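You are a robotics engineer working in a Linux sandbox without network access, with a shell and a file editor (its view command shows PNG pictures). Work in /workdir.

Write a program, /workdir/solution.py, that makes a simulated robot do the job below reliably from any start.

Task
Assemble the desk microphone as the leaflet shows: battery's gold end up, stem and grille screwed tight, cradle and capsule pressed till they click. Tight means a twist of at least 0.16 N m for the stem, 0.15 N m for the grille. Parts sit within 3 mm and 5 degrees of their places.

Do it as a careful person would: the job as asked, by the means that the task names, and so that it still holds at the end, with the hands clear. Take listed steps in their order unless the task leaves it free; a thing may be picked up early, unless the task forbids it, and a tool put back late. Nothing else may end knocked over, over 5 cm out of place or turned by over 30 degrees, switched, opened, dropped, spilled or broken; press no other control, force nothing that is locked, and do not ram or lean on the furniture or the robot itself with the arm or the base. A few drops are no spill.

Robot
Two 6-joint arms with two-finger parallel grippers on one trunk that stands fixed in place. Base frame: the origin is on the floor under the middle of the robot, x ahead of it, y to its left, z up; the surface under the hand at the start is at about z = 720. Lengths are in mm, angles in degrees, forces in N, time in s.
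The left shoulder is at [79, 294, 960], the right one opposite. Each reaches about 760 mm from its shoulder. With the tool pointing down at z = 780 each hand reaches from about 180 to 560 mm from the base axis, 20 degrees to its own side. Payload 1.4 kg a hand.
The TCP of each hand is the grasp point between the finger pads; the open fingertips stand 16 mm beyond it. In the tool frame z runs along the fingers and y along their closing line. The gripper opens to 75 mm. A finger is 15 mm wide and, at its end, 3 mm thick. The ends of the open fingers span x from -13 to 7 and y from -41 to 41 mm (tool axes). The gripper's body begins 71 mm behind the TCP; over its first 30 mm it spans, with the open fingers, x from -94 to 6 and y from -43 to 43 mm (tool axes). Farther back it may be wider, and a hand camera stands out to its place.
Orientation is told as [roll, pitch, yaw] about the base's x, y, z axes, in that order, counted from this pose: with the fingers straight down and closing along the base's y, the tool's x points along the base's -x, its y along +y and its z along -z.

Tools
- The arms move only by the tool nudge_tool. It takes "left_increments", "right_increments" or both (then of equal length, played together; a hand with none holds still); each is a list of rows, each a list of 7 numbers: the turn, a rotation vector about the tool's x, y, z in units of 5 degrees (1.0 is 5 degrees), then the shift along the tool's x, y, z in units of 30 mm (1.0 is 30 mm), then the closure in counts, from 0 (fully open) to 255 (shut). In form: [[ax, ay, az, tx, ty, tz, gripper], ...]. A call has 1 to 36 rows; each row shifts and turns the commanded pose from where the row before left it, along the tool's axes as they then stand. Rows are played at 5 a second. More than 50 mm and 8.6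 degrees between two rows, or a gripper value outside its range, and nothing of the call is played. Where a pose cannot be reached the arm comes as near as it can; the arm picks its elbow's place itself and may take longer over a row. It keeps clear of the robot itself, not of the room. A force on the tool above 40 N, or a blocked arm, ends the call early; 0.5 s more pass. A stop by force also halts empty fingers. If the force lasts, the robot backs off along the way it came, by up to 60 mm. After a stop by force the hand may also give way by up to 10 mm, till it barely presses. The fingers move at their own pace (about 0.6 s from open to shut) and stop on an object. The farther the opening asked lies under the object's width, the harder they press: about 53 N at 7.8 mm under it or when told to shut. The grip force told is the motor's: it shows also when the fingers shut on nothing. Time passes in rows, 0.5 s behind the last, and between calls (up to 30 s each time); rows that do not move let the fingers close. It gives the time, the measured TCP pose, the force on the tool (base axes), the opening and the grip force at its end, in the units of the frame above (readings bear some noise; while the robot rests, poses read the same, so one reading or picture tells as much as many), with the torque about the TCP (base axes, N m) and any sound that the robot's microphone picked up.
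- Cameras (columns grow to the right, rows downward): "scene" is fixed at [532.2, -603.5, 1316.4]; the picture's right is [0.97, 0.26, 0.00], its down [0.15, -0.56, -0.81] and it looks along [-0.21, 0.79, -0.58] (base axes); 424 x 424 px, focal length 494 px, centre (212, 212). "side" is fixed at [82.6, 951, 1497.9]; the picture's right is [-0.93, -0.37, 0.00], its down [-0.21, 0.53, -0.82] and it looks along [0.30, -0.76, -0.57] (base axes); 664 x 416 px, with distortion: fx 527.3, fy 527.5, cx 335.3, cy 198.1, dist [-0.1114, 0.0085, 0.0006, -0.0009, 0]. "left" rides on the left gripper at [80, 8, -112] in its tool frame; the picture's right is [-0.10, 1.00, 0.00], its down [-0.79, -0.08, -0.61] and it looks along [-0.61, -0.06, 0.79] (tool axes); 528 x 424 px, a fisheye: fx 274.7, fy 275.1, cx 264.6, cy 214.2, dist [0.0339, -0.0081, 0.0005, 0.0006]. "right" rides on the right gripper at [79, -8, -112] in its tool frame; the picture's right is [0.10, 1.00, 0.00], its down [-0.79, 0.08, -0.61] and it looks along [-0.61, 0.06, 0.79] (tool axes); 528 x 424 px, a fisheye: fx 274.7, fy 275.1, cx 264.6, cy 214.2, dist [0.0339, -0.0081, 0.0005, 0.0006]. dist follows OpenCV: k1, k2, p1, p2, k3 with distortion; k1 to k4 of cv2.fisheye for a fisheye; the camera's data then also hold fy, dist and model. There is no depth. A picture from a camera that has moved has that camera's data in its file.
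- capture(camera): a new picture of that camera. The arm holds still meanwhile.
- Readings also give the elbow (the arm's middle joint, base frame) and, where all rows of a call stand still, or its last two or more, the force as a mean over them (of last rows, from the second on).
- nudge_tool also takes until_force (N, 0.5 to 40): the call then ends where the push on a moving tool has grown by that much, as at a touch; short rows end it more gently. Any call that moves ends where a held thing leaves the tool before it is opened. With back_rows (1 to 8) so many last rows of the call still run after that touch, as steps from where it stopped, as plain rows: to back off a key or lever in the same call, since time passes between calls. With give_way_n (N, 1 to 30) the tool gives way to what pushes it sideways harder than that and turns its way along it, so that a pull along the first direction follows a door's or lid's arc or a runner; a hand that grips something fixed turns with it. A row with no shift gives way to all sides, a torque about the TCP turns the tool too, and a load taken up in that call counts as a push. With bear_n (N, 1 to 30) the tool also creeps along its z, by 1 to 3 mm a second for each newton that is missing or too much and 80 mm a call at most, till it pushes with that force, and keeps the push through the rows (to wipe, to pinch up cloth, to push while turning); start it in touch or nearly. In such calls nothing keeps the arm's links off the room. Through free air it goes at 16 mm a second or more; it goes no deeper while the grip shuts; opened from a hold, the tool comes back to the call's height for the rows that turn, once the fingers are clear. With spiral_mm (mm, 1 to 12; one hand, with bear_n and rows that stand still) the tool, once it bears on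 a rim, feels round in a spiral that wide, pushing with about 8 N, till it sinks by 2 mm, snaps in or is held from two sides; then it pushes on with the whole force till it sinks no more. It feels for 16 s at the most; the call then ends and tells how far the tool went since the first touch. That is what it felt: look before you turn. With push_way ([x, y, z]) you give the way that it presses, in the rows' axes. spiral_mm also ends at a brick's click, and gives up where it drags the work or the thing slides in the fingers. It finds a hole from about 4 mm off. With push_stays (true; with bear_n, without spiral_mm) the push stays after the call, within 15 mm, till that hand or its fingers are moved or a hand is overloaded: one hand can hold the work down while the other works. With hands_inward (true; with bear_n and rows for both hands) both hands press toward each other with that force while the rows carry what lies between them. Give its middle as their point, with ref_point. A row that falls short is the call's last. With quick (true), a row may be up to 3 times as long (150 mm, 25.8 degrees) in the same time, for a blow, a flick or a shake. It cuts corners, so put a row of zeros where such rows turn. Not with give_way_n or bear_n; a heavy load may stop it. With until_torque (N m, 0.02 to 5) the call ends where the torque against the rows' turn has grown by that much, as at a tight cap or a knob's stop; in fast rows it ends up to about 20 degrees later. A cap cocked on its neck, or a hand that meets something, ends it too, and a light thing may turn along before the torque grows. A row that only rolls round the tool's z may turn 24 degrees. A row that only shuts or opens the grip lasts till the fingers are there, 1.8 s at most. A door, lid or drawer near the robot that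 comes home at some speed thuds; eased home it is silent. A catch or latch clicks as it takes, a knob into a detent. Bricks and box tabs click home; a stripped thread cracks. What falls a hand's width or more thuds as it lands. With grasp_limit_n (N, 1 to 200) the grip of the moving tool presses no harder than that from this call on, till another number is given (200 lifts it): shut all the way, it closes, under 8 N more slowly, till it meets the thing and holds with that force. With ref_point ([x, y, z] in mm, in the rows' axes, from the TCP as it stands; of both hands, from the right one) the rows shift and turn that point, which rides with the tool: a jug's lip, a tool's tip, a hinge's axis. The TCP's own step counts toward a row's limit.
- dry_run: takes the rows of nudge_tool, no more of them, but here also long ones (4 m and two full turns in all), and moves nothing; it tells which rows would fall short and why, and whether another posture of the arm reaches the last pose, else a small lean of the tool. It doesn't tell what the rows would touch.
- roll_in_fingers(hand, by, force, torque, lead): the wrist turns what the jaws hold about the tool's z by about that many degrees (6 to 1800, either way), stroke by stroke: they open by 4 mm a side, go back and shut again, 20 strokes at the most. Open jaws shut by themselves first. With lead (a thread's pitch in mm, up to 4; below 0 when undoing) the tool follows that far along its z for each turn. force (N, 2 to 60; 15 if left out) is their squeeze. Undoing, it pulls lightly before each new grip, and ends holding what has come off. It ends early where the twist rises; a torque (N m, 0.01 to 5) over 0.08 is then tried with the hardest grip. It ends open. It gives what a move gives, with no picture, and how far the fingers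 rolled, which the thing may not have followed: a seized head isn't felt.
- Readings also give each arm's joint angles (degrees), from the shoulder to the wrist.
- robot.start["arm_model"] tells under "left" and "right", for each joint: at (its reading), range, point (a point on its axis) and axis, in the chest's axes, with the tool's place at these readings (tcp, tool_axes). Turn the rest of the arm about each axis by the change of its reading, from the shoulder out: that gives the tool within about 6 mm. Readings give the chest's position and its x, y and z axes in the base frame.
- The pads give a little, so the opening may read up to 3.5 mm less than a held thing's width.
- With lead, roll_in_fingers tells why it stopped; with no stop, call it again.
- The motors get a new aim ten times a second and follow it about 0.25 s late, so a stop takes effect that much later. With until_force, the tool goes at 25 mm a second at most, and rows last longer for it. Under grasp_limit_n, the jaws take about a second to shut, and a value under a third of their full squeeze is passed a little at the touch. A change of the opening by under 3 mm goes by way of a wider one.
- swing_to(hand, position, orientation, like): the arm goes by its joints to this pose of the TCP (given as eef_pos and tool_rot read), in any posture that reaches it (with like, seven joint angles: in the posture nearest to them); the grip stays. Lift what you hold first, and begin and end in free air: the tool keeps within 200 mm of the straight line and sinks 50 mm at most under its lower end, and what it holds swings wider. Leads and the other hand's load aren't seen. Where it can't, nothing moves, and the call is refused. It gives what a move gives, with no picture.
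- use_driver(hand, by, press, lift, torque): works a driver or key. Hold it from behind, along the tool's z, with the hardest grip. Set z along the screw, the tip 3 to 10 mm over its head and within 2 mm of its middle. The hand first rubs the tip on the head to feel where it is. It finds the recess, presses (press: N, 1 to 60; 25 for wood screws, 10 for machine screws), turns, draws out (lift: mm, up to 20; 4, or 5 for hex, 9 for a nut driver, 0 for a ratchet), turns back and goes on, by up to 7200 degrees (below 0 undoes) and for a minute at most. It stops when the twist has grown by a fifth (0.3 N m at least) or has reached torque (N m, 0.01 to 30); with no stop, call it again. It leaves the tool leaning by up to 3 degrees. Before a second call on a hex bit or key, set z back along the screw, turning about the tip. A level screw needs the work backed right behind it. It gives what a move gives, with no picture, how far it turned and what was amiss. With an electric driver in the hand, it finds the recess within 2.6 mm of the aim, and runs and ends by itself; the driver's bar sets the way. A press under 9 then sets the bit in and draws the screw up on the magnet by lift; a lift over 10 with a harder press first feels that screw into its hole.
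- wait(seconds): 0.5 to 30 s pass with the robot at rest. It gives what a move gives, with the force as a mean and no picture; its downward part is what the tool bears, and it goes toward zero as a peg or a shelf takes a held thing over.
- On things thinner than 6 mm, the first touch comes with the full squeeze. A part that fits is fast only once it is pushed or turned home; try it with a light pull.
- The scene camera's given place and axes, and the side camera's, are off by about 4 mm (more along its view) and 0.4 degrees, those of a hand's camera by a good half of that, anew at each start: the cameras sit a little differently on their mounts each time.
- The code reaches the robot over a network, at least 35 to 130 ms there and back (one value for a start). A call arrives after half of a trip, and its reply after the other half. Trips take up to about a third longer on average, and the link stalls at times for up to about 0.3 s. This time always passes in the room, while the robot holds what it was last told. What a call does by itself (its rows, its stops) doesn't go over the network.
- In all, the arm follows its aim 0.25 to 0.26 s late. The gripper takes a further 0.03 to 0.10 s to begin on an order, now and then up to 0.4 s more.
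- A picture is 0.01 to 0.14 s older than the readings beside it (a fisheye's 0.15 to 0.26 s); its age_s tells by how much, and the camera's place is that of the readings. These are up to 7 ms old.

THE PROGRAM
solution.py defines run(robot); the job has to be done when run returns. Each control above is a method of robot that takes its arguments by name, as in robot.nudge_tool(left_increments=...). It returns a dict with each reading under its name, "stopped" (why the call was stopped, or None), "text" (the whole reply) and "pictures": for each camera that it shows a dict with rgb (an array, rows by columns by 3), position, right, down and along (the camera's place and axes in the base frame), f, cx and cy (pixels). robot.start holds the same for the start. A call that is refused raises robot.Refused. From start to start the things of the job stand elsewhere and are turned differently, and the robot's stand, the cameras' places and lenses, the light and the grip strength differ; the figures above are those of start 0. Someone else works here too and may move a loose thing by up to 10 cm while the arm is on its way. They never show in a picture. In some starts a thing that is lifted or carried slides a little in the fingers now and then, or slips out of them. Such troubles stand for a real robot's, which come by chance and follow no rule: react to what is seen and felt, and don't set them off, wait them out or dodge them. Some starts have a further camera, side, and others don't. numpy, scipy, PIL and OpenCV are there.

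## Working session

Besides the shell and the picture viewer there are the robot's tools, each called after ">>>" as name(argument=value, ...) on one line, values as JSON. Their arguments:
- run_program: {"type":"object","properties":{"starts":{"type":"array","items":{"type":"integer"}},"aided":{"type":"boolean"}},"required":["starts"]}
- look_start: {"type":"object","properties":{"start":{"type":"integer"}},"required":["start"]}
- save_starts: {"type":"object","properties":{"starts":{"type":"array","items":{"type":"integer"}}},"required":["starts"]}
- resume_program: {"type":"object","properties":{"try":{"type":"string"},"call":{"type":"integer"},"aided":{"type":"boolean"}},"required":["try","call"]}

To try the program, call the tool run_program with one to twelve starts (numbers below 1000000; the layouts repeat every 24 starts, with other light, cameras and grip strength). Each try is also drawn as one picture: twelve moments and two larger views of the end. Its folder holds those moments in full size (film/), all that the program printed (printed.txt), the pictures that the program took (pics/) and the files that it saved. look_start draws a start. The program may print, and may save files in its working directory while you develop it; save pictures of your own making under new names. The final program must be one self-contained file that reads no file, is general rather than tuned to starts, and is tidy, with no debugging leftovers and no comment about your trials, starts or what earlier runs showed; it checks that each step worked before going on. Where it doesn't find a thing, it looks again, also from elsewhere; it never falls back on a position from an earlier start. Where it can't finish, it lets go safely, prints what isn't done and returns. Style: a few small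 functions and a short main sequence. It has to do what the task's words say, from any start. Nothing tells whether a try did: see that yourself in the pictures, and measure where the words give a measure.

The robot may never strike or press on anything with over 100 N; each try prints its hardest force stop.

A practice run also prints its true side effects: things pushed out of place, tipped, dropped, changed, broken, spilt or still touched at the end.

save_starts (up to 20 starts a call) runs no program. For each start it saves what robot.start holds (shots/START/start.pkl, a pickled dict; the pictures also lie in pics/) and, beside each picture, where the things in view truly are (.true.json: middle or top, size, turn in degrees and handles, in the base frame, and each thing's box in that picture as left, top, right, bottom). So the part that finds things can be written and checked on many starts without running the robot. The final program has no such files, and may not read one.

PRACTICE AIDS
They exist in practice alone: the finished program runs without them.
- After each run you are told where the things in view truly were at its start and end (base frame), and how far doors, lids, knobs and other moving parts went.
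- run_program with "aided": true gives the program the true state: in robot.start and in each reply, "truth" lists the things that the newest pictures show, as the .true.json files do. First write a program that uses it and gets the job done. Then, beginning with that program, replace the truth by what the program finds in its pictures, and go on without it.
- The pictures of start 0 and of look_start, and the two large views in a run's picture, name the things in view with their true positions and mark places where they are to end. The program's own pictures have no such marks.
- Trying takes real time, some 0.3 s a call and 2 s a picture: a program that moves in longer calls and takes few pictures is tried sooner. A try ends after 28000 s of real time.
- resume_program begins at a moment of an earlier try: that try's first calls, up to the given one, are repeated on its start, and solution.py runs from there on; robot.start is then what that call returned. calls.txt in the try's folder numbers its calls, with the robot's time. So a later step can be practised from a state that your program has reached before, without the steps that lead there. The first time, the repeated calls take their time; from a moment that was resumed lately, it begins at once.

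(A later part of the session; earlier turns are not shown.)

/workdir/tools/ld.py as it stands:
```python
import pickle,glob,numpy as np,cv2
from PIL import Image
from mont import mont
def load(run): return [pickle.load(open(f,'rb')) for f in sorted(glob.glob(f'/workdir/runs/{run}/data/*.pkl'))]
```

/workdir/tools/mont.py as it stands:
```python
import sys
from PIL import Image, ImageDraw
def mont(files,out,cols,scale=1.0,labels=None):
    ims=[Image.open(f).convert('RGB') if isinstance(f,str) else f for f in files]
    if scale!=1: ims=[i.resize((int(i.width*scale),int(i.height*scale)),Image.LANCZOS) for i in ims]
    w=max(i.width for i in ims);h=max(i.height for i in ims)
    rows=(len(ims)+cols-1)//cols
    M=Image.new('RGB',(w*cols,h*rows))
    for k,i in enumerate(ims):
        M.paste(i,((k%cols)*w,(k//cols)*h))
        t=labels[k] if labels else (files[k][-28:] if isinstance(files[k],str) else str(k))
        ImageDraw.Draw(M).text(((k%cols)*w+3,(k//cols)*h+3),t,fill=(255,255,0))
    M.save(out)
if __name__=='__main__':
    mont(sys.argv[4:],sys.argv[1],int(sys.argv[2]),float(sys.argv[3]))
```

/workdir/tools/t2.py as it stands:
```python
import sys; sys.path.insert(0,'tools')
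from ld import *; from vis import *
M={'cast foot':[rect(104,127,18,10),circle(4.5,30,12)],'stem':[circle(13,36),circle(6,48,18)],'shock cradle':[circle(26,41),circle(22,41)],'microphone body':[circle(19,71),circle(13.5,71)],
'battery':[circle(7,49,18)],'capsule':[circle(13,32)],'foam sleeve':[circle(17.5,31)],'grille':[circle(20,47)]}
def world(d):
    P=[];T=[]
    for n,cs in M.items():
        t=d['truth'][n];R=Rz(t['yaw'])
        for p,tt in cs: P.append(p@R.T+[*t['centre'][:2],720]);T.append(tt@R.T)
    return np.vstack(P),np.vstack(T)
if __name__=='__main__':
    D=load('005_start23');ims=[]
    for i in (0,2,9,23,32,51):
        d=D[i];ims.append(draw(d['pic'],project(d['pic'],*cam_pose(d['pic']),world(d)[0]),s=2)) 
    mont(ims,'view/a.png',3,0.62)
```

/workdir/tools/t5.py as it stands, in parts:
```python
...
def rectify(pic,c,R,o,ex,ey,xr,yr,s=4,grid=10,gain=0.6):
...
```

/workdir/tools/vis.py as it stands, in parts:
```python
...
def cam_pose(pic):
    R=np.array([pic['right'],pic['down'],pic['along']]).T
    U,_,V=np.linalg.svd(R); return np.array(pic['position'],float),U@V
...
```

```bash
cd /workdir; cat > tools/t6.py <<'E'
import sys; sys.path.insert(0,'tools')
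from ld import *; from vis import *; from kin import *
np.set_printoptions(precision=2,suppress=True,linewidth=220)
def grav(K,q):
    p,R,P,A=K.fk(q,True)
    com=[((P[1]+P[2])/2,1.5,2),((P[2]+P[3])/2,1.0,3),((P[3]+P[4])/2,.45,4),(P[5],.4,5),(P[5]+R[:,2]*50,.7,6)]
    return np.array([sum(np.cross(c-P[k],[0,0,-9.81*m])@A[k] for c,m,j in com if j>k) for k in range(6)])/1000
def collect(run,h):
    D=load(run);po=pickle.load(open(f'runs/{run}/poses2.pkl','rb'))
    K=Kin(pickle.load(open('shots/0/start.pkl','rb')),h);out=[]
    for i,(c,R,Q,sd) in po.items():
        d=D[i]
        if d['cam']!=h or Q[0]>.3 or sd[3:].max()>.25: continue
        c0,R0_=cam_pose(d['pic']);p=np.array(d['r'][h+'_eef_pos']);q=np.array(d['r'][h+'_joint angles'])[[0,1,3,4,5,6]]
        _,Rt,P,A=K.fk(q,True)
        e=np.r_[c-c0,Rot.from_matrix(R@R0_.T).as_rotvec(degrees=True)]
        J=np.vstack([np.cross(A,c0-P).T*np.pi/180,A.T])
        Jc=np.block([[Rt,np.zeros((3,3))],[np.zeros((3,3)),Rt]])
        out.append(dict(i=i,e=e,J=J,Jc=Jc,q=q,tau=grav(K,q),sd=sd,c=c0,p=p,f=np.r_[d['r'][h+'_force'],d['r'][h+'_torque']],Jt=np.vstack([np.cross(A,p-P).T/1000,A.T])))
    return out
if __name__=='__main__':
  for run in sys.argv[1:]:
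    for h in('right','left'):
        S=collect(run,h);print('==',run,h,len(S))
        models={'offs':lambda s:[s['J']],'offs+cam':lambda s:[s['J'],s['Jc']],'offs+cam+flex':lambda s:[s['J'],s['Jc'],(s['J']*s['tau'])[:,1:5]],
          'offs+cam+flex+base':lambda s:[s['J'],s['Jc'],(s['J']*s['tau'])[:,1:5],np.eye(6)[:,:3]],
          'offs+cam+flex+fric':lambda s:[s['J'],s['Jc'],(s['J']*s['tau'])[:,1:5],s['J']*(s['Jt'].T@s['f'])],
          'offs+cam+flex+gain':lambda s:[s['J'],s['Jc'],(s['J']*s['tau'])[:,1:5],s['J']*(s['q']-[30,30,90,60,90,0])/50]}
        for name,m in models.items():
            w=np.array([1,1,1,4,4,4.])
            A=np.vstack([np.hstack(m(s))*w[:,None] for s in S]);b=np.hstack([s['e']*w for s in S])
            pr=np.full(A.shape[1],.3);pr[9:12]=4
            x=np.linalg.solve(A.T@A+np.diag(pr**2),A.T@b);r=(b-A@x).reshape(-1,6)/w
            print(name.ljust(20),'rms',r.std(0),x)
            if name=='offs+cam+flex' and run==sys.argv[1]:
                for s,rr in zip(S,r): print('    ',s['i'],rr,'joint',np.linalg.solve(s['J'],rr),'fric',s['Jt'].T@s['f'],'tau',s['tau'][1:5])
E
python3 tools/t6.py 005_start23 005_start18 005_start4
```

```text
== 005_start23 right 22
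offs                 rms [2.25 1.81 1.38 0.24 0.21 0.12] [-1.64  2.26 -2.28  3.22 -1.6  -1.79]
offs+cam             rms [1.39 1.71 0.9  0.18 0.22 0.12] [-1.77  1.54 -1.84  3.34 -1.55 -1.93 -2.61  1.19  2.92 -0.1   0.25 -0.03]
offs+cam+flex        rms [1.17 1.72 0.76 0.25 0.15 0.12] [-1.76  1.84 -2.34  2.98 -1.56 -1.93 -2.75  1.12  2.02 -0.08  0.26 -0.03 -0.03  0.14  0.53  0.01]
     2 [-0.11 -1.62 -0.25  0.08  0.13  0.08] joint [-0.19 -0.23  0.33  0.01 -0.22 -0.23] fric [ 0.4   1.11  2.7   1.89 -0.07  0.35] tau [8.82 5.63 0.58 0.21]
     5 [-0.18  1.77  0.32  0.11  0.04  0.08] joint [ 0.22  0.17 -0.38  0.16 -0.11  0.14] fric [-0.06 -0.95 -2.25 -1.67  0.11 -0.29] tau [9.19 5.24 0.19 0.07]
     6 [-1.12 -0.31  0.06 -0.06  0.12  0.09] joint [ 0.08 -0.23  0.38 -0.03 -0.05  0.01] fric [0.38 1.9  3.4  2.69 0.01 0.22] tau [10.88  5.65  0.65  0.15]
     7 [ 1.04  0.17 -1.21  0.5  -0.21  0.25] joint [-0.08 -0.02  0.16 -0.59 -0.39 -0.25] fric [ 0.13 -0.38 -1.35 -0.87 -0.07  0.01] tau [ 4.97  5.55  0.5  -0.03]
     8 [-0.24 -1.91 -0.77 -0.24 -0.01 -0.05] joint [-0.1  -0.44  1.01 -0.37  0.13 -0.06] fric [-0.1   0.74  1.84  1.51 -0.01  0.11] tau [10.25  5.17  0.16  0.01]
     11 [-0.03  2.15 -1.53  0.29 -0.48 -0.18] joint [ 0.28 -0.06  0.16 -0.66 -0.06  0.46] fric [ 0.29 -0.21 -1.45 -1.15 -0.16 -0.02] tau [6.63 5.18 0.11 0.01]
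     12 [ 0.75  1.1   0.25  0.05 -0.05 -0.1 ] joint [ 0.02  0.35 -0.68  0.26 -0.    0.12] fric [-0.23  1.02  2.42  1.95  0.04 -0.04] tau [10.54  5.15  0.09  0.  ]
     13 [-0.43 -0.37 -0.33  0.2   0.03  0.06] joint [-0.01 -0.21  0.35 -0.26 -0.18 -0.04] fric [ 0.33 -0.6  -1.39 -0.99 -0.16  0.03] tau [ 9.32  5.51  0.44 -0.04]
     16 [-0.73  0.71 -0.32  0.05  0.22  0.27] joint [ 0.13 -0.01  0.05  0.12 -0.21 -0.09] fric [-0.43 -1.38 -2.78 -2.04  0.04 -0.22] tau [9.95 5.59 0.53 0.19]
     17 [-0.87  0.39 -0.19  0.36  0.1   0.14] joint [ 0.08 -0.2   0.32 -0.3  -0.32  0.06] fric [-0.34  0.05 -0.53 -0.56  0.09 -0.04] tau [ 9.36  5.75  0.69 -0.11]
     18 [-0.43 -1.31 -0.78  0.28  0.04 -0.04] joint [-0.16 -0.4   0.71 -0.5  -0.23 -0.1 ] fric [-0.02 -0.47 -1.83 -1.36  0.01  0.16] tau [ 7.    5.38  0.31 -0.19]
     19 [ 0.33  0.13  0.31 -0.26  0.11 -0.1 ] joint [-0.03  0.24 -0.36  0.39  0.1   0.06] fric [-0.15  1.19  2.79  2.18  0.22 -0.26] tau [10.2   5.3   0.23 -0.03]
     22 [-2.61  2.52  0.11 -0.04 -0.01  0.16] joint [ 0.51  0.11 -0.22  0.19  0.08  0.35] fric [-0.07  1.58  2.46  1.76  0.06 -0.33] tau [10.34  5.27  0.3  -0.12]
     23 [ 1.14  1.36  0.84 -0.39  0.07 -0.06] joint [ 0.05  0.56 -1.18  0.92  0.25  0.11] fric [ 0.07 -0.99 -0.72 -0.11 -0.06  0.03] tau [11.62  4.97  0.09  0.  ]
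     24 [ 2.25 -1.94  0.27 -0.09  0.12  0.06] joint [-0.52  0.17 -0.24  0.22 -0.01 -0.59] fric [ 0.11 -0.44 -0.32  0.09 -0.09 -0.04] tau [6.96 4.15 0.1  0.  ]
     25 [ 0.83 -2.57 -0.6  -0.27 -0.15 -0.02] joint [-0.38 -0.05  0.4  -0.25  0.29 -0.36] fric [ 0.14 -0.4  -0.17  0.17 -0.08  0.11] tau [6.91 4.13 0.1  0.  ]
     26 [ 2.26  0.4   0.67 -0.08 -0.01  0.06] joint [-0.1   0.33 -0.68  0.38  0.07 -0.16] fric [-0.09 -0.15  0.16  0.26  0.01  0.01] tau [7.32 4.26 0.11 0.  ]
     27 [ 1.75 -2.11 -0.33  0.02 -0.05 -0.18] joint [-0.54  0.06 -0.01 -0.1   0.01 -0.36] fric [-0.23 -0.66 -1.38 -0.68  0.16 -0.1 ] tau [7.3  4.21 0.11 0.  ]
     28 [ 1.73 -2.61 -0.45 -0.27  0.01  0.06] joint [-0.45  0.03  0.13  0.05  0.17 -0.51] fric [ 0.09 -0.74 -0.59  0.   -0.2   0.09] tau [8.31 4.35 0.09 0.  ]
     29 [ 0.61 -3.08 -0.56 -0.58 -0.14 -0.02] joint [-0.29 -0.03  0.54 -0.1   0.42 -0.27] fric [-0.2  -1.   -0.83 -0.05  0.24 -0.08] tau [ 8.26  4.39  0.1  -0.  ]
     30 [ 1.62  2.33  1.81 -0.14 -0.14  0.05] joint [ 0.25  0.22 -0.92  0.63  0.19  0.2 ] fric [ 0.59  0.07  1.53  1.34 -0.29 -0.02] tau [9.37 4.53 0.1  0.  ]
     31 [ 0.8   1.67  1.24 -0.13 -0.16 -0.02] joint [ 0.16  0.17 -0.56  0.33  0.2   0.18] fric [-0.22 -0.36 -0.26  0.02  0.12  0.01] tau [ 9.24  4.54  0.1  -0.  ]
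offs+cam+flex+base   rms [0.76 0.71 0.58 0.18 0.11 0.11] [-0.68  0.1  -0.73  3.12 -1.58 -0.88 -2.98  1.18 -0.78  0.06  0.2  -0.02  0.04  0.03  0.38  0.64  8.67 -2.4  -5.33]
offs+cam+flex+fric   rms [1.19 1.67 0.71 0.23 0.15 0.12] [-1.75  1.82 -2.28  3.02 -1.55 -1.93 -2.71  1.1   2.21 -0.09  0.2  -0.02 -0.02  0.11  0.62  0.26 -0.08  0.06 -0.08  0.14  0.34 -0.21]
offs+cam+flex+gain   rms [1.23 1.61 0.71 0.24 0.15 0.14] [-1.65  2.34 -2.21  2.95 -1.56 -1.92 -2.86  1.08  2.03 -0.08  0.26 -0.02 -0.09  0.12  0.5   0.22 -0.45  0.23 -0.24 -0.3   0.07  0.01]
== 005_start23 left 16
offs                 rms [2.47 3.14 1.96 0.32 0.32 0.16] [-1.02  2.18 -2.37  3.84  1.    0.16]
offs+cam             rms [1.79 2.43 2.16 0.29 0.29 0.17] [-1.16  2.75 -2.37  2.91  0.92 -0.    3.29 -0.82 -4.61 -0.1   0.39  0.01]
offs+cam+flex        rms [1.75 2.41 1.63 0.39 0.24 0.16] [-1.17  3.46 -4.27  2.86  0.93 -0.    3.39 -0.85 -4.97 -0.1   0.34  0.01 -0.07  0.37  0.06  0.6 ]
     32 [ 1.01 -2.64 -0.2  -0.12 -0.4   0.03] joint [ 0.3   0.27 -0.59 -0.1   0.    0.33] fric [-0.01  0.93  2.34  1.47  0.03 -0.07] tau [ 8.9   4.94 -0.13 -0.  ]
     35 [ 0.8  -2.97  1.74  0.08 -0.25  0.07] joint [ 0.25  0.79 -1.76  0.83  0.22  0.32] fric [ 0.06  1.16  2.53  1.91 -0.05  0.15] tau [10.56  5.08  0.06  0.  ]
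     36 [-1.59 -1.17 -0.34 -0.29 -0.31 -0.4 ] joint [ 0.39 -0.35  0.4  -0.46 -0.08  0.01] fric [ 0.2  -0.49 -1.73 -1.26 -0.06  0.08] tau [ 7.1   5.6   0.53 -0.14]
     37 [-0.6  -5.04  1.17 -0.16 -0.24 -0.12] joint [ 0.79 -0.06 -0.21 -0.04 -0.15  0.67] fric [ 0.43 -0.04 -0.02 -0.02 -0.21  0.05] tau [8.43 5.05 0.01 0.05]
     40 [ 0.23  1.88 -0.68 -0.27 -0.11 -0.16] joint [-0.25 -0.41  0.62 -0.56 -0.25 -0.35] fric [-0.35  0.8   2.16  1.47  0.13 -0.11] tau [ 7.49  5.71  0.64 -0.15]
     41 [ 0.64  2.23  0.65 -0.01  0.04 -0.24] joint [-0.21 -0.32  0.37 -0.14 -0.19 -0.43] fric [ 0.02  1.59  3.04  2.22 -0.01 -0.25] tau [10.1   5.71  0.66 -0.18]
     44 [ 0.12 -1.51 -4.49 -0.46 -0.36 -0.09] joint [ 0.2   0.03  0.73 -1.31 -0.21  0.1 ] fric [-0.15  0.28  0.83  0.46 -0.11  0.13] tau [ 7.29  5.   -0.   -0.04]
     45 [-0.78  0.27 -0.17  0.23 -0.08  0.14] joint [ 0.06 -0.08  0.25 -0.06  0.23  0.18] fric [-0.15  0.94  2.19  1.48  0.02  0.12] tau [8.57 5.28 0.22 0.03]
     46 [ 0.43 -2.52 -3.12 -0.16 -0.06 -0.22] joint [ 0.48  0.28  0.42 -0.88 -0.04  0.3 ] fric [-0.28 -0.22 -0.99 -0.69  0.19 -0.02] tau [4.52 5.61 0.59 0.13]
     47 [ 0.57 -1.42  1.14  0.2   0.21  0.15] joint [ 0.08  0.53 -0.89  0.64  0.04  0.22] fric [-0.26  0.9   2.53  1.82  0.05  0.18] tau [8.56 5.3  0.23 0.04]
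     50 [-0.92 -3.15 -0.32  0.18 -0.54  0.01] joint [ 0.53  0.07 -0.14 -0.26  0.36  0.59] fric [ 0.37 -0.14 -0.8  -0.66 -0.17  0.02] tau [ 8.43  4.91 -0.16 -0.03]
     51 [ 2.34 -0.03  1.86  0.39  0.03  0.13] joint [-0.19  0.41 -1.16  1.02  0.28 -0.06] fric [-0.51 -0.88 -2.16 -1.66  0.13  0.16] tau [11.34  4.9   0.07 -0.  ]
     52 [4.34 1.85 0.81 0.83 0.09 0.12] joint [-0.57  0.56 -0.83  1.09  0.25 -0.44] fric [-0.31 -0.84 -0.92 -0.47  0.2  -0.02] tau [11.83  4.92 -0.01  0.02]
     53 [ 2.88  2.26  0.75  0.66  0.16 -0.06] joint [-0.4   0.27 -0.45  0.83  0.19 -0.45] fric [-0.31 -0.78 -2.98 -2.82  0.07  0.23] tau [11.96  4.97  0.03 -0.01]
     54 [-0.83 -3.9   0.34  0.2  -0.31  0.16] joint [ 0.69 -0.31  0.15 -0.11  0.26  0.85] fric [ 0.07 -0.4  -0.37 -0.02 -0.   -0.02] tau [ 7.46  4.25  0.11 -0.  ]
     55 [4.39 2.88 0.99 0.93 0.34 0.07] joint [-0.69  0.4  -0.51  1.1   0.09 -0.63] fric [ 0.07 -0.87 -1.25 -0.65  0.02 -0.07] tau [10.49  4.8   0.1   0.  ]
offs+cam+flex+base   rms [1.02 1.01 1.11 0.24 0.16 0.14] [-0.35 -0.55 -0.26  2.76  1.06  0.8   2.7   0.11 -2.22 -0.02  0.21 -0.01  0.1   0.1   0.82  1.08 11.22 -3.1  -1.94]
offs+cam+flex+fric   rms [1.54 2.04 1.61 0.35 0.27 0.24] [-1.08  3.48 -4.61  2.91  0.96  0.01  3.31 -0.82 -4.73 -0.04  0.36  0.01 -0.07  0.43  0.13  0.29  0.81 -0.05 -0.   -0.08  0.56  0.53]
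offs+cam+flex+gain   rms [1.11 1.15 1.59 0.32 0.21 0.37] [-0.87  5.67 -6.05  3.01  1.01  0.09  2.11 -0.64 -4.81 -0.04  0.31  0.01 -0.34  0.78 -0.52  0.36 -1.1   1.54 -0.33 -0.88 -0.55  0.18]
== 005_start18 right 18
offs                 rms [1.99 3.21 2.19 0.38 0.36 0.15] [-2.09  2.36 -2.3   3.73 -1.03  1.8 ]
offs+cam             rms [1.49 3.03 2.06 0.35 0.34 0.13] [-2.16  2.2  -3.58  5.18 -0.77  1.69  1.26  0.82  6.75 -0.36  0.01  0.02]
offs+cam+flex        rms [1.16 2.82 1.46 0.4  0.28 0.13] [-2.13  2.97 -5.93  4.38 -0.8   1.72  0.74  0.59  4.38 -0.32  0.03  0.02 -0.09  0.58  0.59  0.01]
offs+cam+flex+base   rms [0.83 0.94 0.79 0.29 0.12 0.13] [-0.46 -0.14 -0.95  3.47 -0.81  3.34  0.57  0.66  0.72 -0.07 -0.08  0.01  0.03  0.2   0.53  0.98 14.9  -3.97 -3.5 ]
offs+cam+flex+fric   rms [1.09 2.82 1.45 0.41 0.26 0.14] [-2.12  2.89 -5.84  4.44 -0.8   1.72  0.68  0.61  4.87 -0.31  0.06  0.01 -0.08  0.55  0.64 -0.19  0.29  0.02 -0.03  0.03 -0.28 -0.01]
offs+cam+flex+gain   rms [1.36 2.52 1.45 0.38 0.29 0.22] [-2.05  3.43 -6.16  4.33 -0.79  1.74  0.46  0.49  4.17 -0.33 -0.    0.02 -0.14  0.65  0.56 -0.03 -0.47  0.4   0.05  0.1  -0.1   0.13]
== 005_start18 left 9
offs                 rms [1.86 1.85 2.78 0.56 0.29 0.17] [ 0.99 -2.69  3.78 -4.55 -0.3   2.25]
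offs+cam             rms [1.65 1.93 2.58 0.37 0.16 0.21] [ 0.78 -2.65  3.53 -4.07 -0.87  2.02 -0.6  -1.27  1.2  -0.69 -0.26 -0.  ]
offs+cam+flex        rms [1.52 2.21 1.15 0.23 0.3  0.19] [ 0.84 -4.62  4.8  -3.6  -0.47  2.11  0.12 -1.54  4.65 -0.27 -0.29  0.    0.24 -0.41  1.68  0.3 ]
offs+cam+flex+base   rms [1.08 0.81 0.85 0.16 0.19 0.19] [ -0.13  -1.17  -0.73  -2.93  -0.48   1.18  -1.81  -2.44   0.18  -0.24  -0.16   0.02   0.11   0.05   0.95   1.18 -12.52   3.03  -3.32]
offs+cam+flex+fric   rms [1.49 2.11 0.91 0.21 0.22 0.22] [ 0.75 -4.33  5.08 -3.47 -0.5   2.11  0.13 -1.59  4.45 -0.23 -0.18  0.    0.19 -0.5   1.79 -0.26 -0.43  0.04  0.16 -0.31  1.9   0.48]
offs+cam+flex+gain   rms [1.37 1.73 1.14 0.23 0.23 0.27] [ 0.55 -1.94  3.11 -2.81 -0.53  1.99 -0.25 -2.19  4.28 -0.31 -0.16  0.01 -0.07 -0.09 -0.09  0.42  1.21  1.24 -1.13 -2.6   0.52 -0.18]
== 005_start4 right 16
offs                 rms [2.34 1.75 2.31 0.16 0.14 0.13] [ 0.18 -2.28  2.74 -1.86 -0.2   0.38]
offs+cam             rms [1.08 1.62 1.78 0.16 0.16 0.13] [ 0.31 -1.51  2.02 -1.92 -0.17  0.57  3.61 -1.83 -2.38 -0.05 -0.03  0.03]
offs+cam+flex        rms [1.12 1.65 0.86 0.15 0.18 0.12] [ 0.31 -2.69  2.31 -1.72 -0.13  0.57  3.29 -1.71 -0.94 -0.11 -0.18  0.03  0.12 -0.09  0.66  2.36]
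offs+cam+flex+base   rms [0.52 0.67 0.46 0.11 0.14 0.12] [ 0.16 -0.67  0.16 -1.61 -0.18  0.43  2.33 -1.24 -2.83 -0.06 -0.06  0.02  0.04  0.06  0.18  1.65 -5.81 -3.2   0.29]
offs+cam+flex+fric   rms [0.9  1.35 0.77 0.13 0.15 0.22] [ 0.31 -2.6   2.12 -1.79 -0.12  0.55  3.27 -1.49 -1.6  -0.08 -0.09  0.02  0.11 -0.03  0.39  1.99 -0.44 -0.26  0.22 -0.21  0.48  0.4 ]
offs+cam+flex+gain   rms [0.7  0.95 0.86 0.16 0.2  0.23] [ 0.21 -0.96  2.86 -1.93 -0.1   0.54  3.24 -1.41 -1.49 -0.12 -0.14  0.02 -0.07 -0.17  0.79  0.62  0.64  0.82 -0.56 -0.25 -0.89 -0.04]
== 005_start4 left 10
offs                 rms [1.69 1.38 3.   0.35 0.33 0.12] [-0.09  1.94 -1.8   2.48  1.05 -2.92]
offs+cam             rms [1.71 1.43 2.64 0.35 0.34 0.12] [-0.26  1.58 -0.84  1.58  0.98 -3.11 -1.37 -1.28 -2.31 -0.08  0.35  0.03]
offs+cam+flex        rms [1.64 1.21 2.03 0.42 0.28 0.12] [-0.28  2.79  0.17  1.62  1.08 -3.11 -0.45 -1.56 -1.44  0.05  0.36  0.03 -0.11 -0.28  1.08 -0.42]
offs+cam+flex+base   rms [1.31 1.01 1.72 0.32 0.23 0.12] [ 0.02  0.79  4.52  1.97  1.19 -2.81  0.86 -1.09 -0.33  0.11  0.21  0.03 -0.04 -0.92  1.86 -0.03  6.58 -3.41 -3.28]
offs+cam+flex+fric   rms [1.59 0.99 1.84 0.41 0.26 0.14] [-0.21  2.82  0.23  1.46  1.13 -3.1  -0.59 -1.52 -2.14  0.06  0.33  0.03 -0.12 -0.26  0.99 -0.06  0.65  0.    0.12 -0.17 -0.61  0.97]
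offs+cam+flex+gain   rms [1.55 1.31 1.97 0.39 0.27 0.14] [-0.12  1.95  0.07  1.85  1.13 -3.05 -0.68 -1.27 -1.14  0.08  0.32  0.03 -0.03 -0.26  0.77  0.   -0.53 -0.56 -0.15 -0.62  0.04  0.13]
```

```bash
cd /workdir; cat > tools/t7.py <<'E'
import sys; sys.path.insert(0,'tools')
from t5 import *; from kin import *
ims=[]
for s,h in((3,'right'),(1,'right'),(3,'left')):
    st=pickle.load(open(f'shots/{s}/start.pkl','rb'));pic=st['pictures'][h];c,R=cam_pose(pic)
    p,Rt=np.array(st[h+'_eef_pos']),rot(st[h+'_tool_rot'])
    print((c-p)@Rt,(Rt.T@R).round(4))
    for y in(-37.5,37.5):
        ims.append(rectify(pic,c,R,p+Rt[:,1]*y,Rt[:,0],-Rt[:,2],(-100,30),(-25,85),s=5,gain=.45))
mont(ims,'view/a.png',3,1)
ims=[]
for s,cam,h in((0,'scene','right'),(3,'scene','left'),(2,'scene','left'),(18,'scene','left'),(4,'scene','left'),(5,'side','right'),(9,'scene','right'),(23,'scene','left')):
    st=pickle.load(open(f'shots/{s}/start.pkl','rb'));pic=st['pictures'][cam];c,R=cam_pose(pic)
    p,Rt=np.array(st[h+'_eef_pos']),rot(st[h+'_tool_rot']);print(s,(c-p)@Rt)
    ims.append(rectify(pic,c,R,p,Rt[:,0],-Rt[:,2],(-160,160),(-40,300),s=1.5,grid=20,gain=.45))
mont(ims,'view/b.png',4,1)
E
time python3 tools/t7.py
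```

```text
[  78.28745724   -7.5724012  -111.91846487] [[ 0.0948 -0.7881 -0.6082]
 [ 0.9955  0.0758  0.057 ]
 [ 0.0011 -0.6108  0.7917]]
[  77.89675713   -8.60879315 -111.8885781 ] [[ 0.0972 -0.7862 -0.6103]
 [ 0.9953  0.0779  0.0582]
 [ 0.0018 -0.613   0.7901]]
[  78.6161514     7.85264616 -112.69781137] [[-9.940e-02 -7.876e-01 -6.082e-01]
 [ 9.950e-01 -7.850e-02 -6.100e-02]
 [ 3.000e-04 -6.112e-01  7.915e-01]]
0 [-216.26127903 -496.1227821  -355.99347504]
3 [ 142.94529868  468.8534813  -381.40039939]
2 [ 164.86125176  667.87392095 -552.94778541]
18 [-195.2260199   324.45881004 -469.60811508]
4 [ 135.32016309 -809.97957067 -374.43674842]
5 [  91.06156334 -436.63228001 -512.16909682]
9 [  10.85378447 -622.74528257 -375.66909429]
23 [ 299.73980834  506.04503072 -382.06586367]
real	0m2.061s
user	0m1.937s
sys	0m0.218s
```

View /workdir/view/a.png

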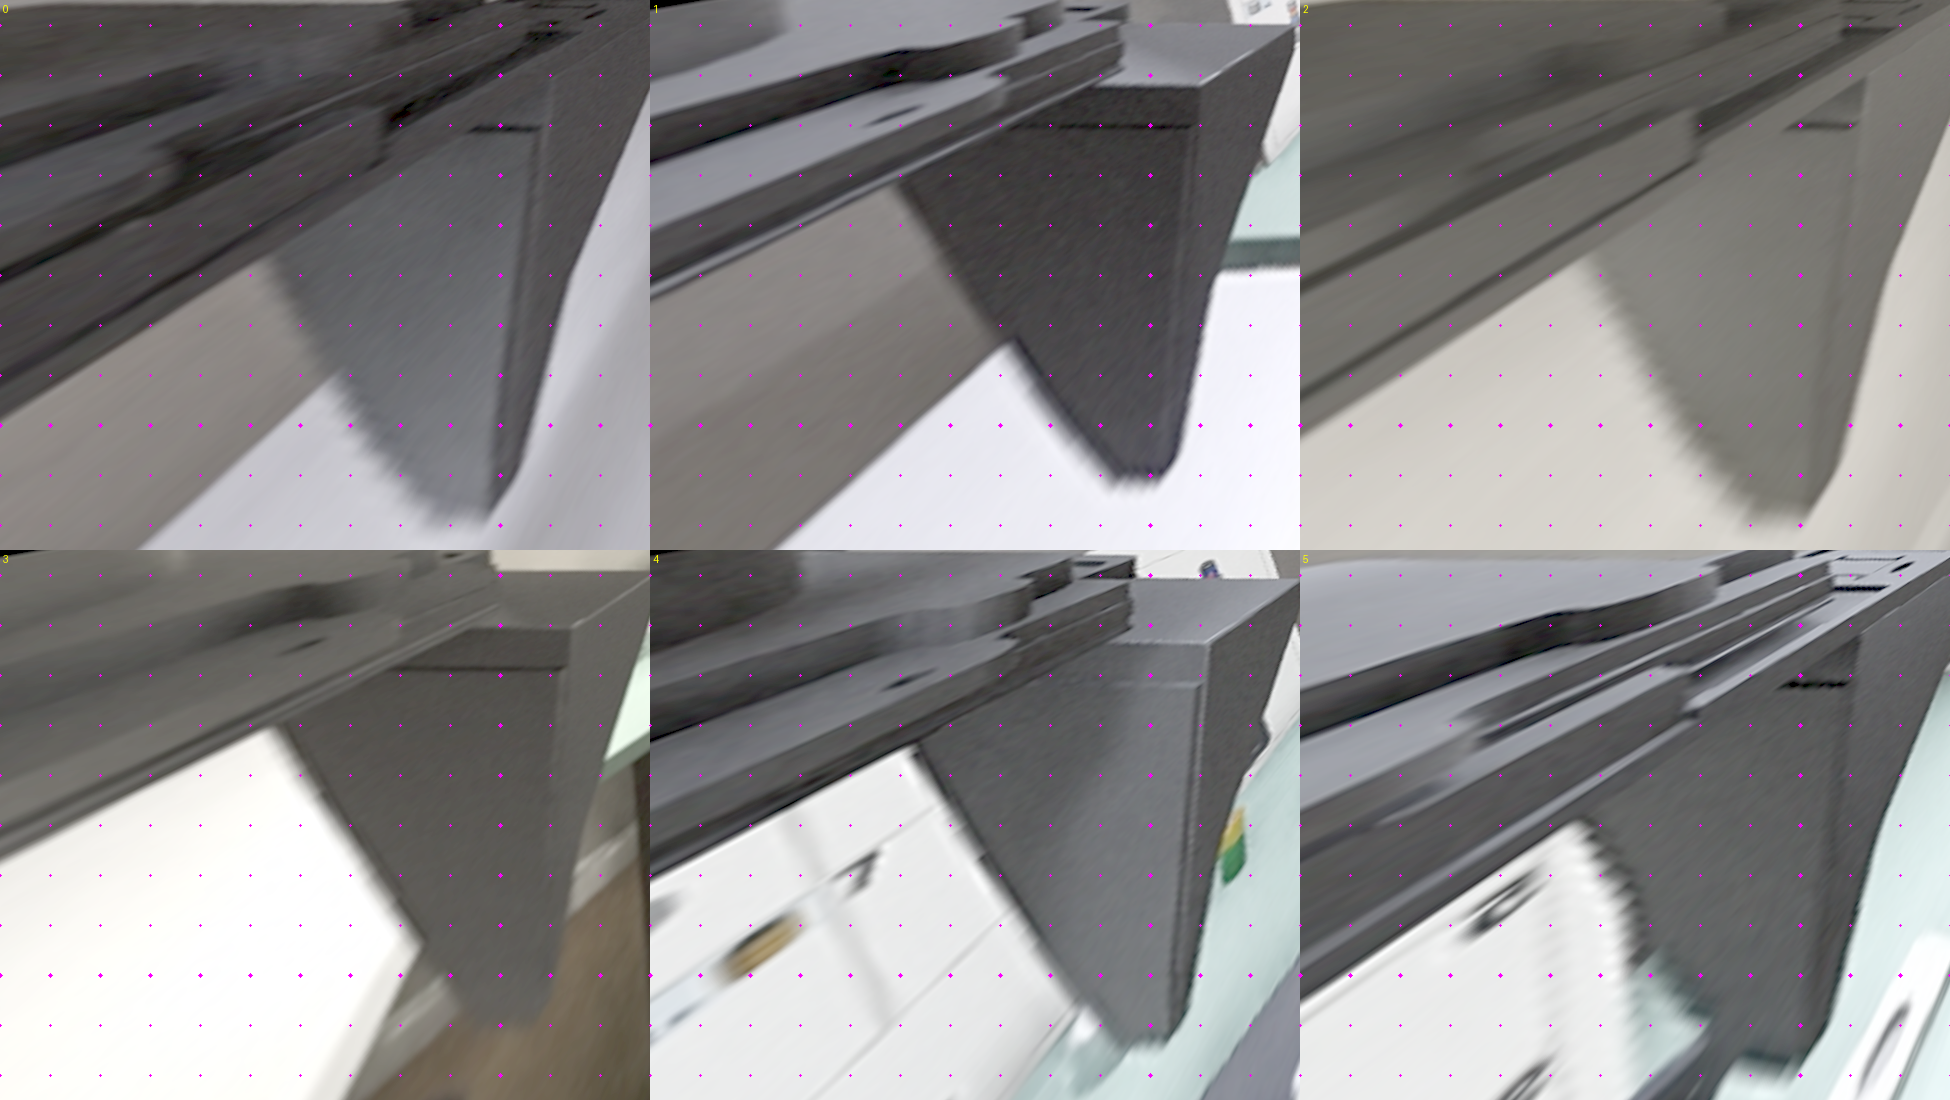

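View /workdir/view/b.png

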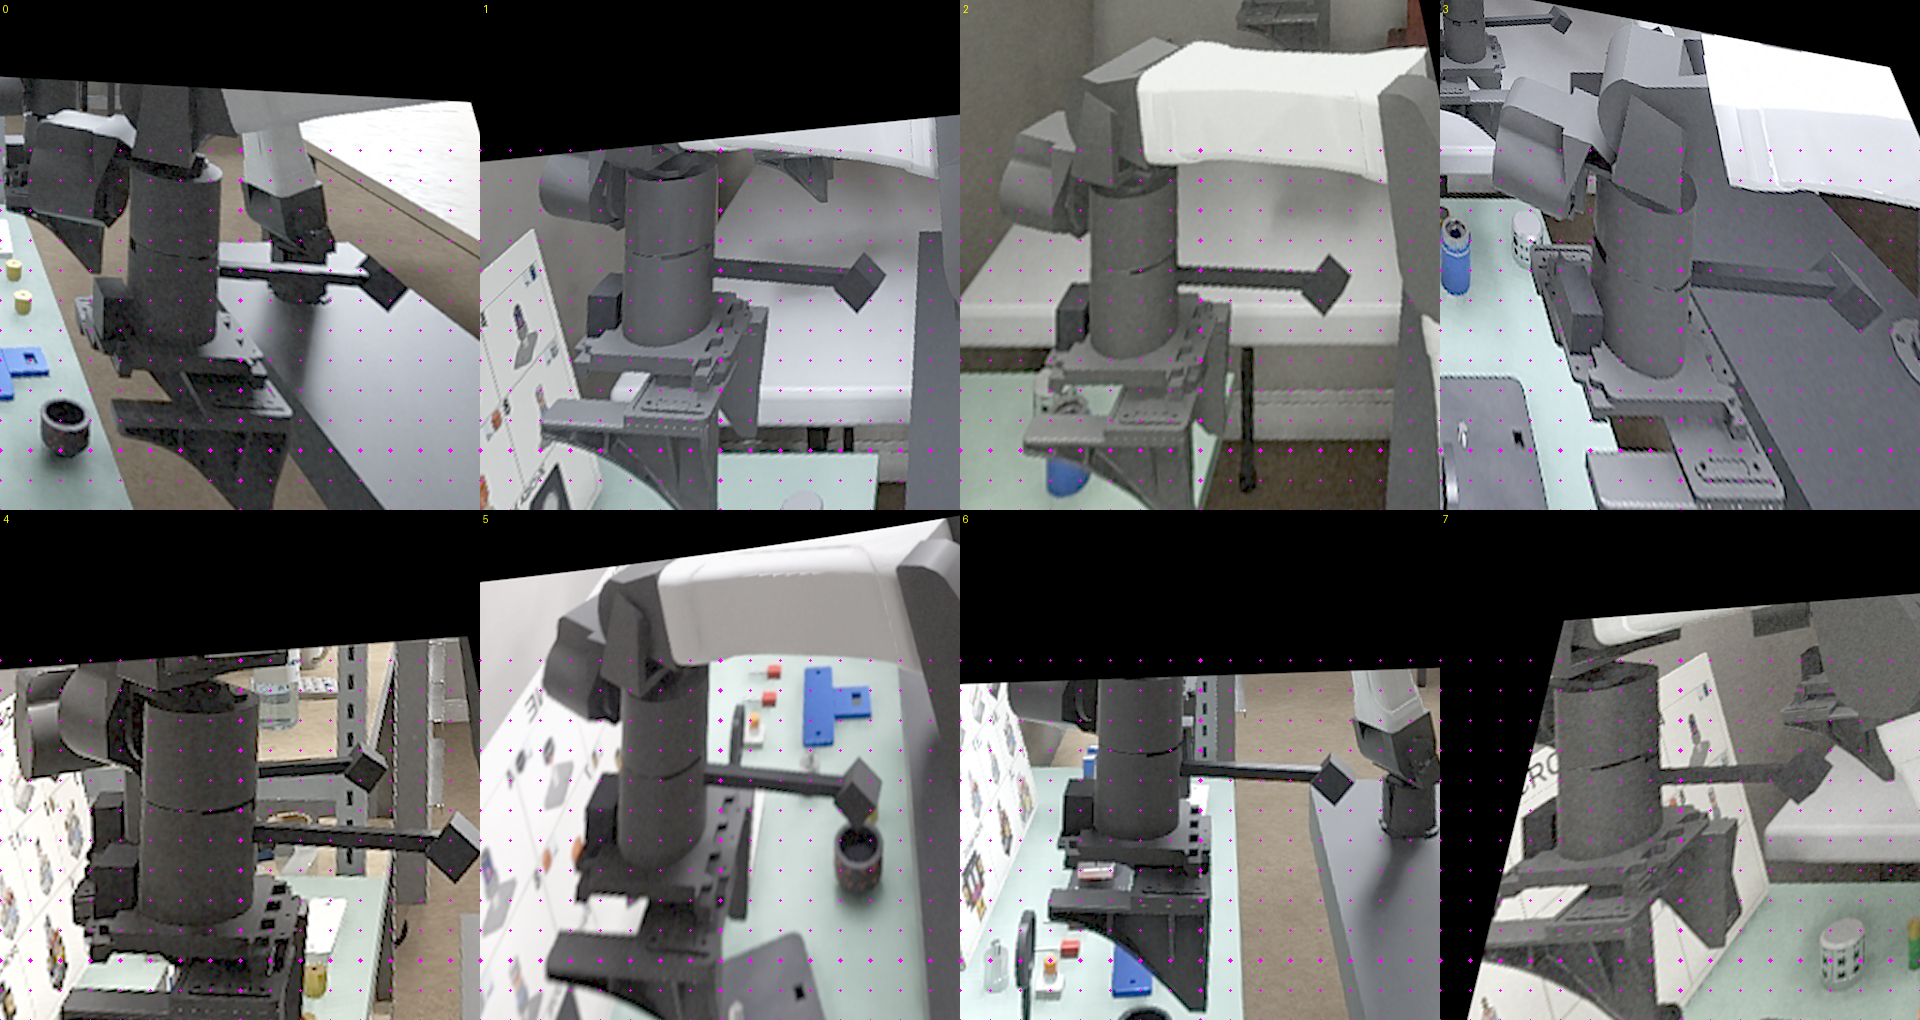

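```bash
cd /workdir; cat > tools/t8.py <<'E'
import sys; sys.path.insert(0,'tools')
from t5 import *; from kin import *
ims=[]
for s,h in((3,'right'),(3,'left')):
    st=pickle.load(open(f'shots/{s}/start.pkl','rb'));pic=st['pictures'][h];c,R=cam_pose(pic)
    p,Rt=np.array(st[h+'_eef_pos']),rot(st[h+'_tool_rot'])
    ims.append(rectify(pic,c,R,p+Rt[:,0]*8,Rt[:,1],-Rt[:,2],(-90,90),(-25,100),s=5,gain=.45))
run='005_start23';D=load(run);po=pickle.load(open(f'runs/{run}/poses2.pkl','rb'))
for i in (7,12,13,44):
    d=D[i];t=d['truth']['leaflet'];R=Rz(t['yaw']);o=np.array([*t['centre'][:2],720])-R[:,1]*60
    a=np.radians(16);up=np.array([0,0,np.cos(a)])+R[:,1]*np.sin(a)
    ims.append(rectify(d['pic'],*po[i][:2],o,R[:,0],up,(-225,225),(-15,315),s=2,gain=1))
mont(ims,'view/a.png',2,1)
E
time python3 tools/t8.py
```

```text
real	0m1.844s
user	0m1.806s
sys	0m0.234s
```

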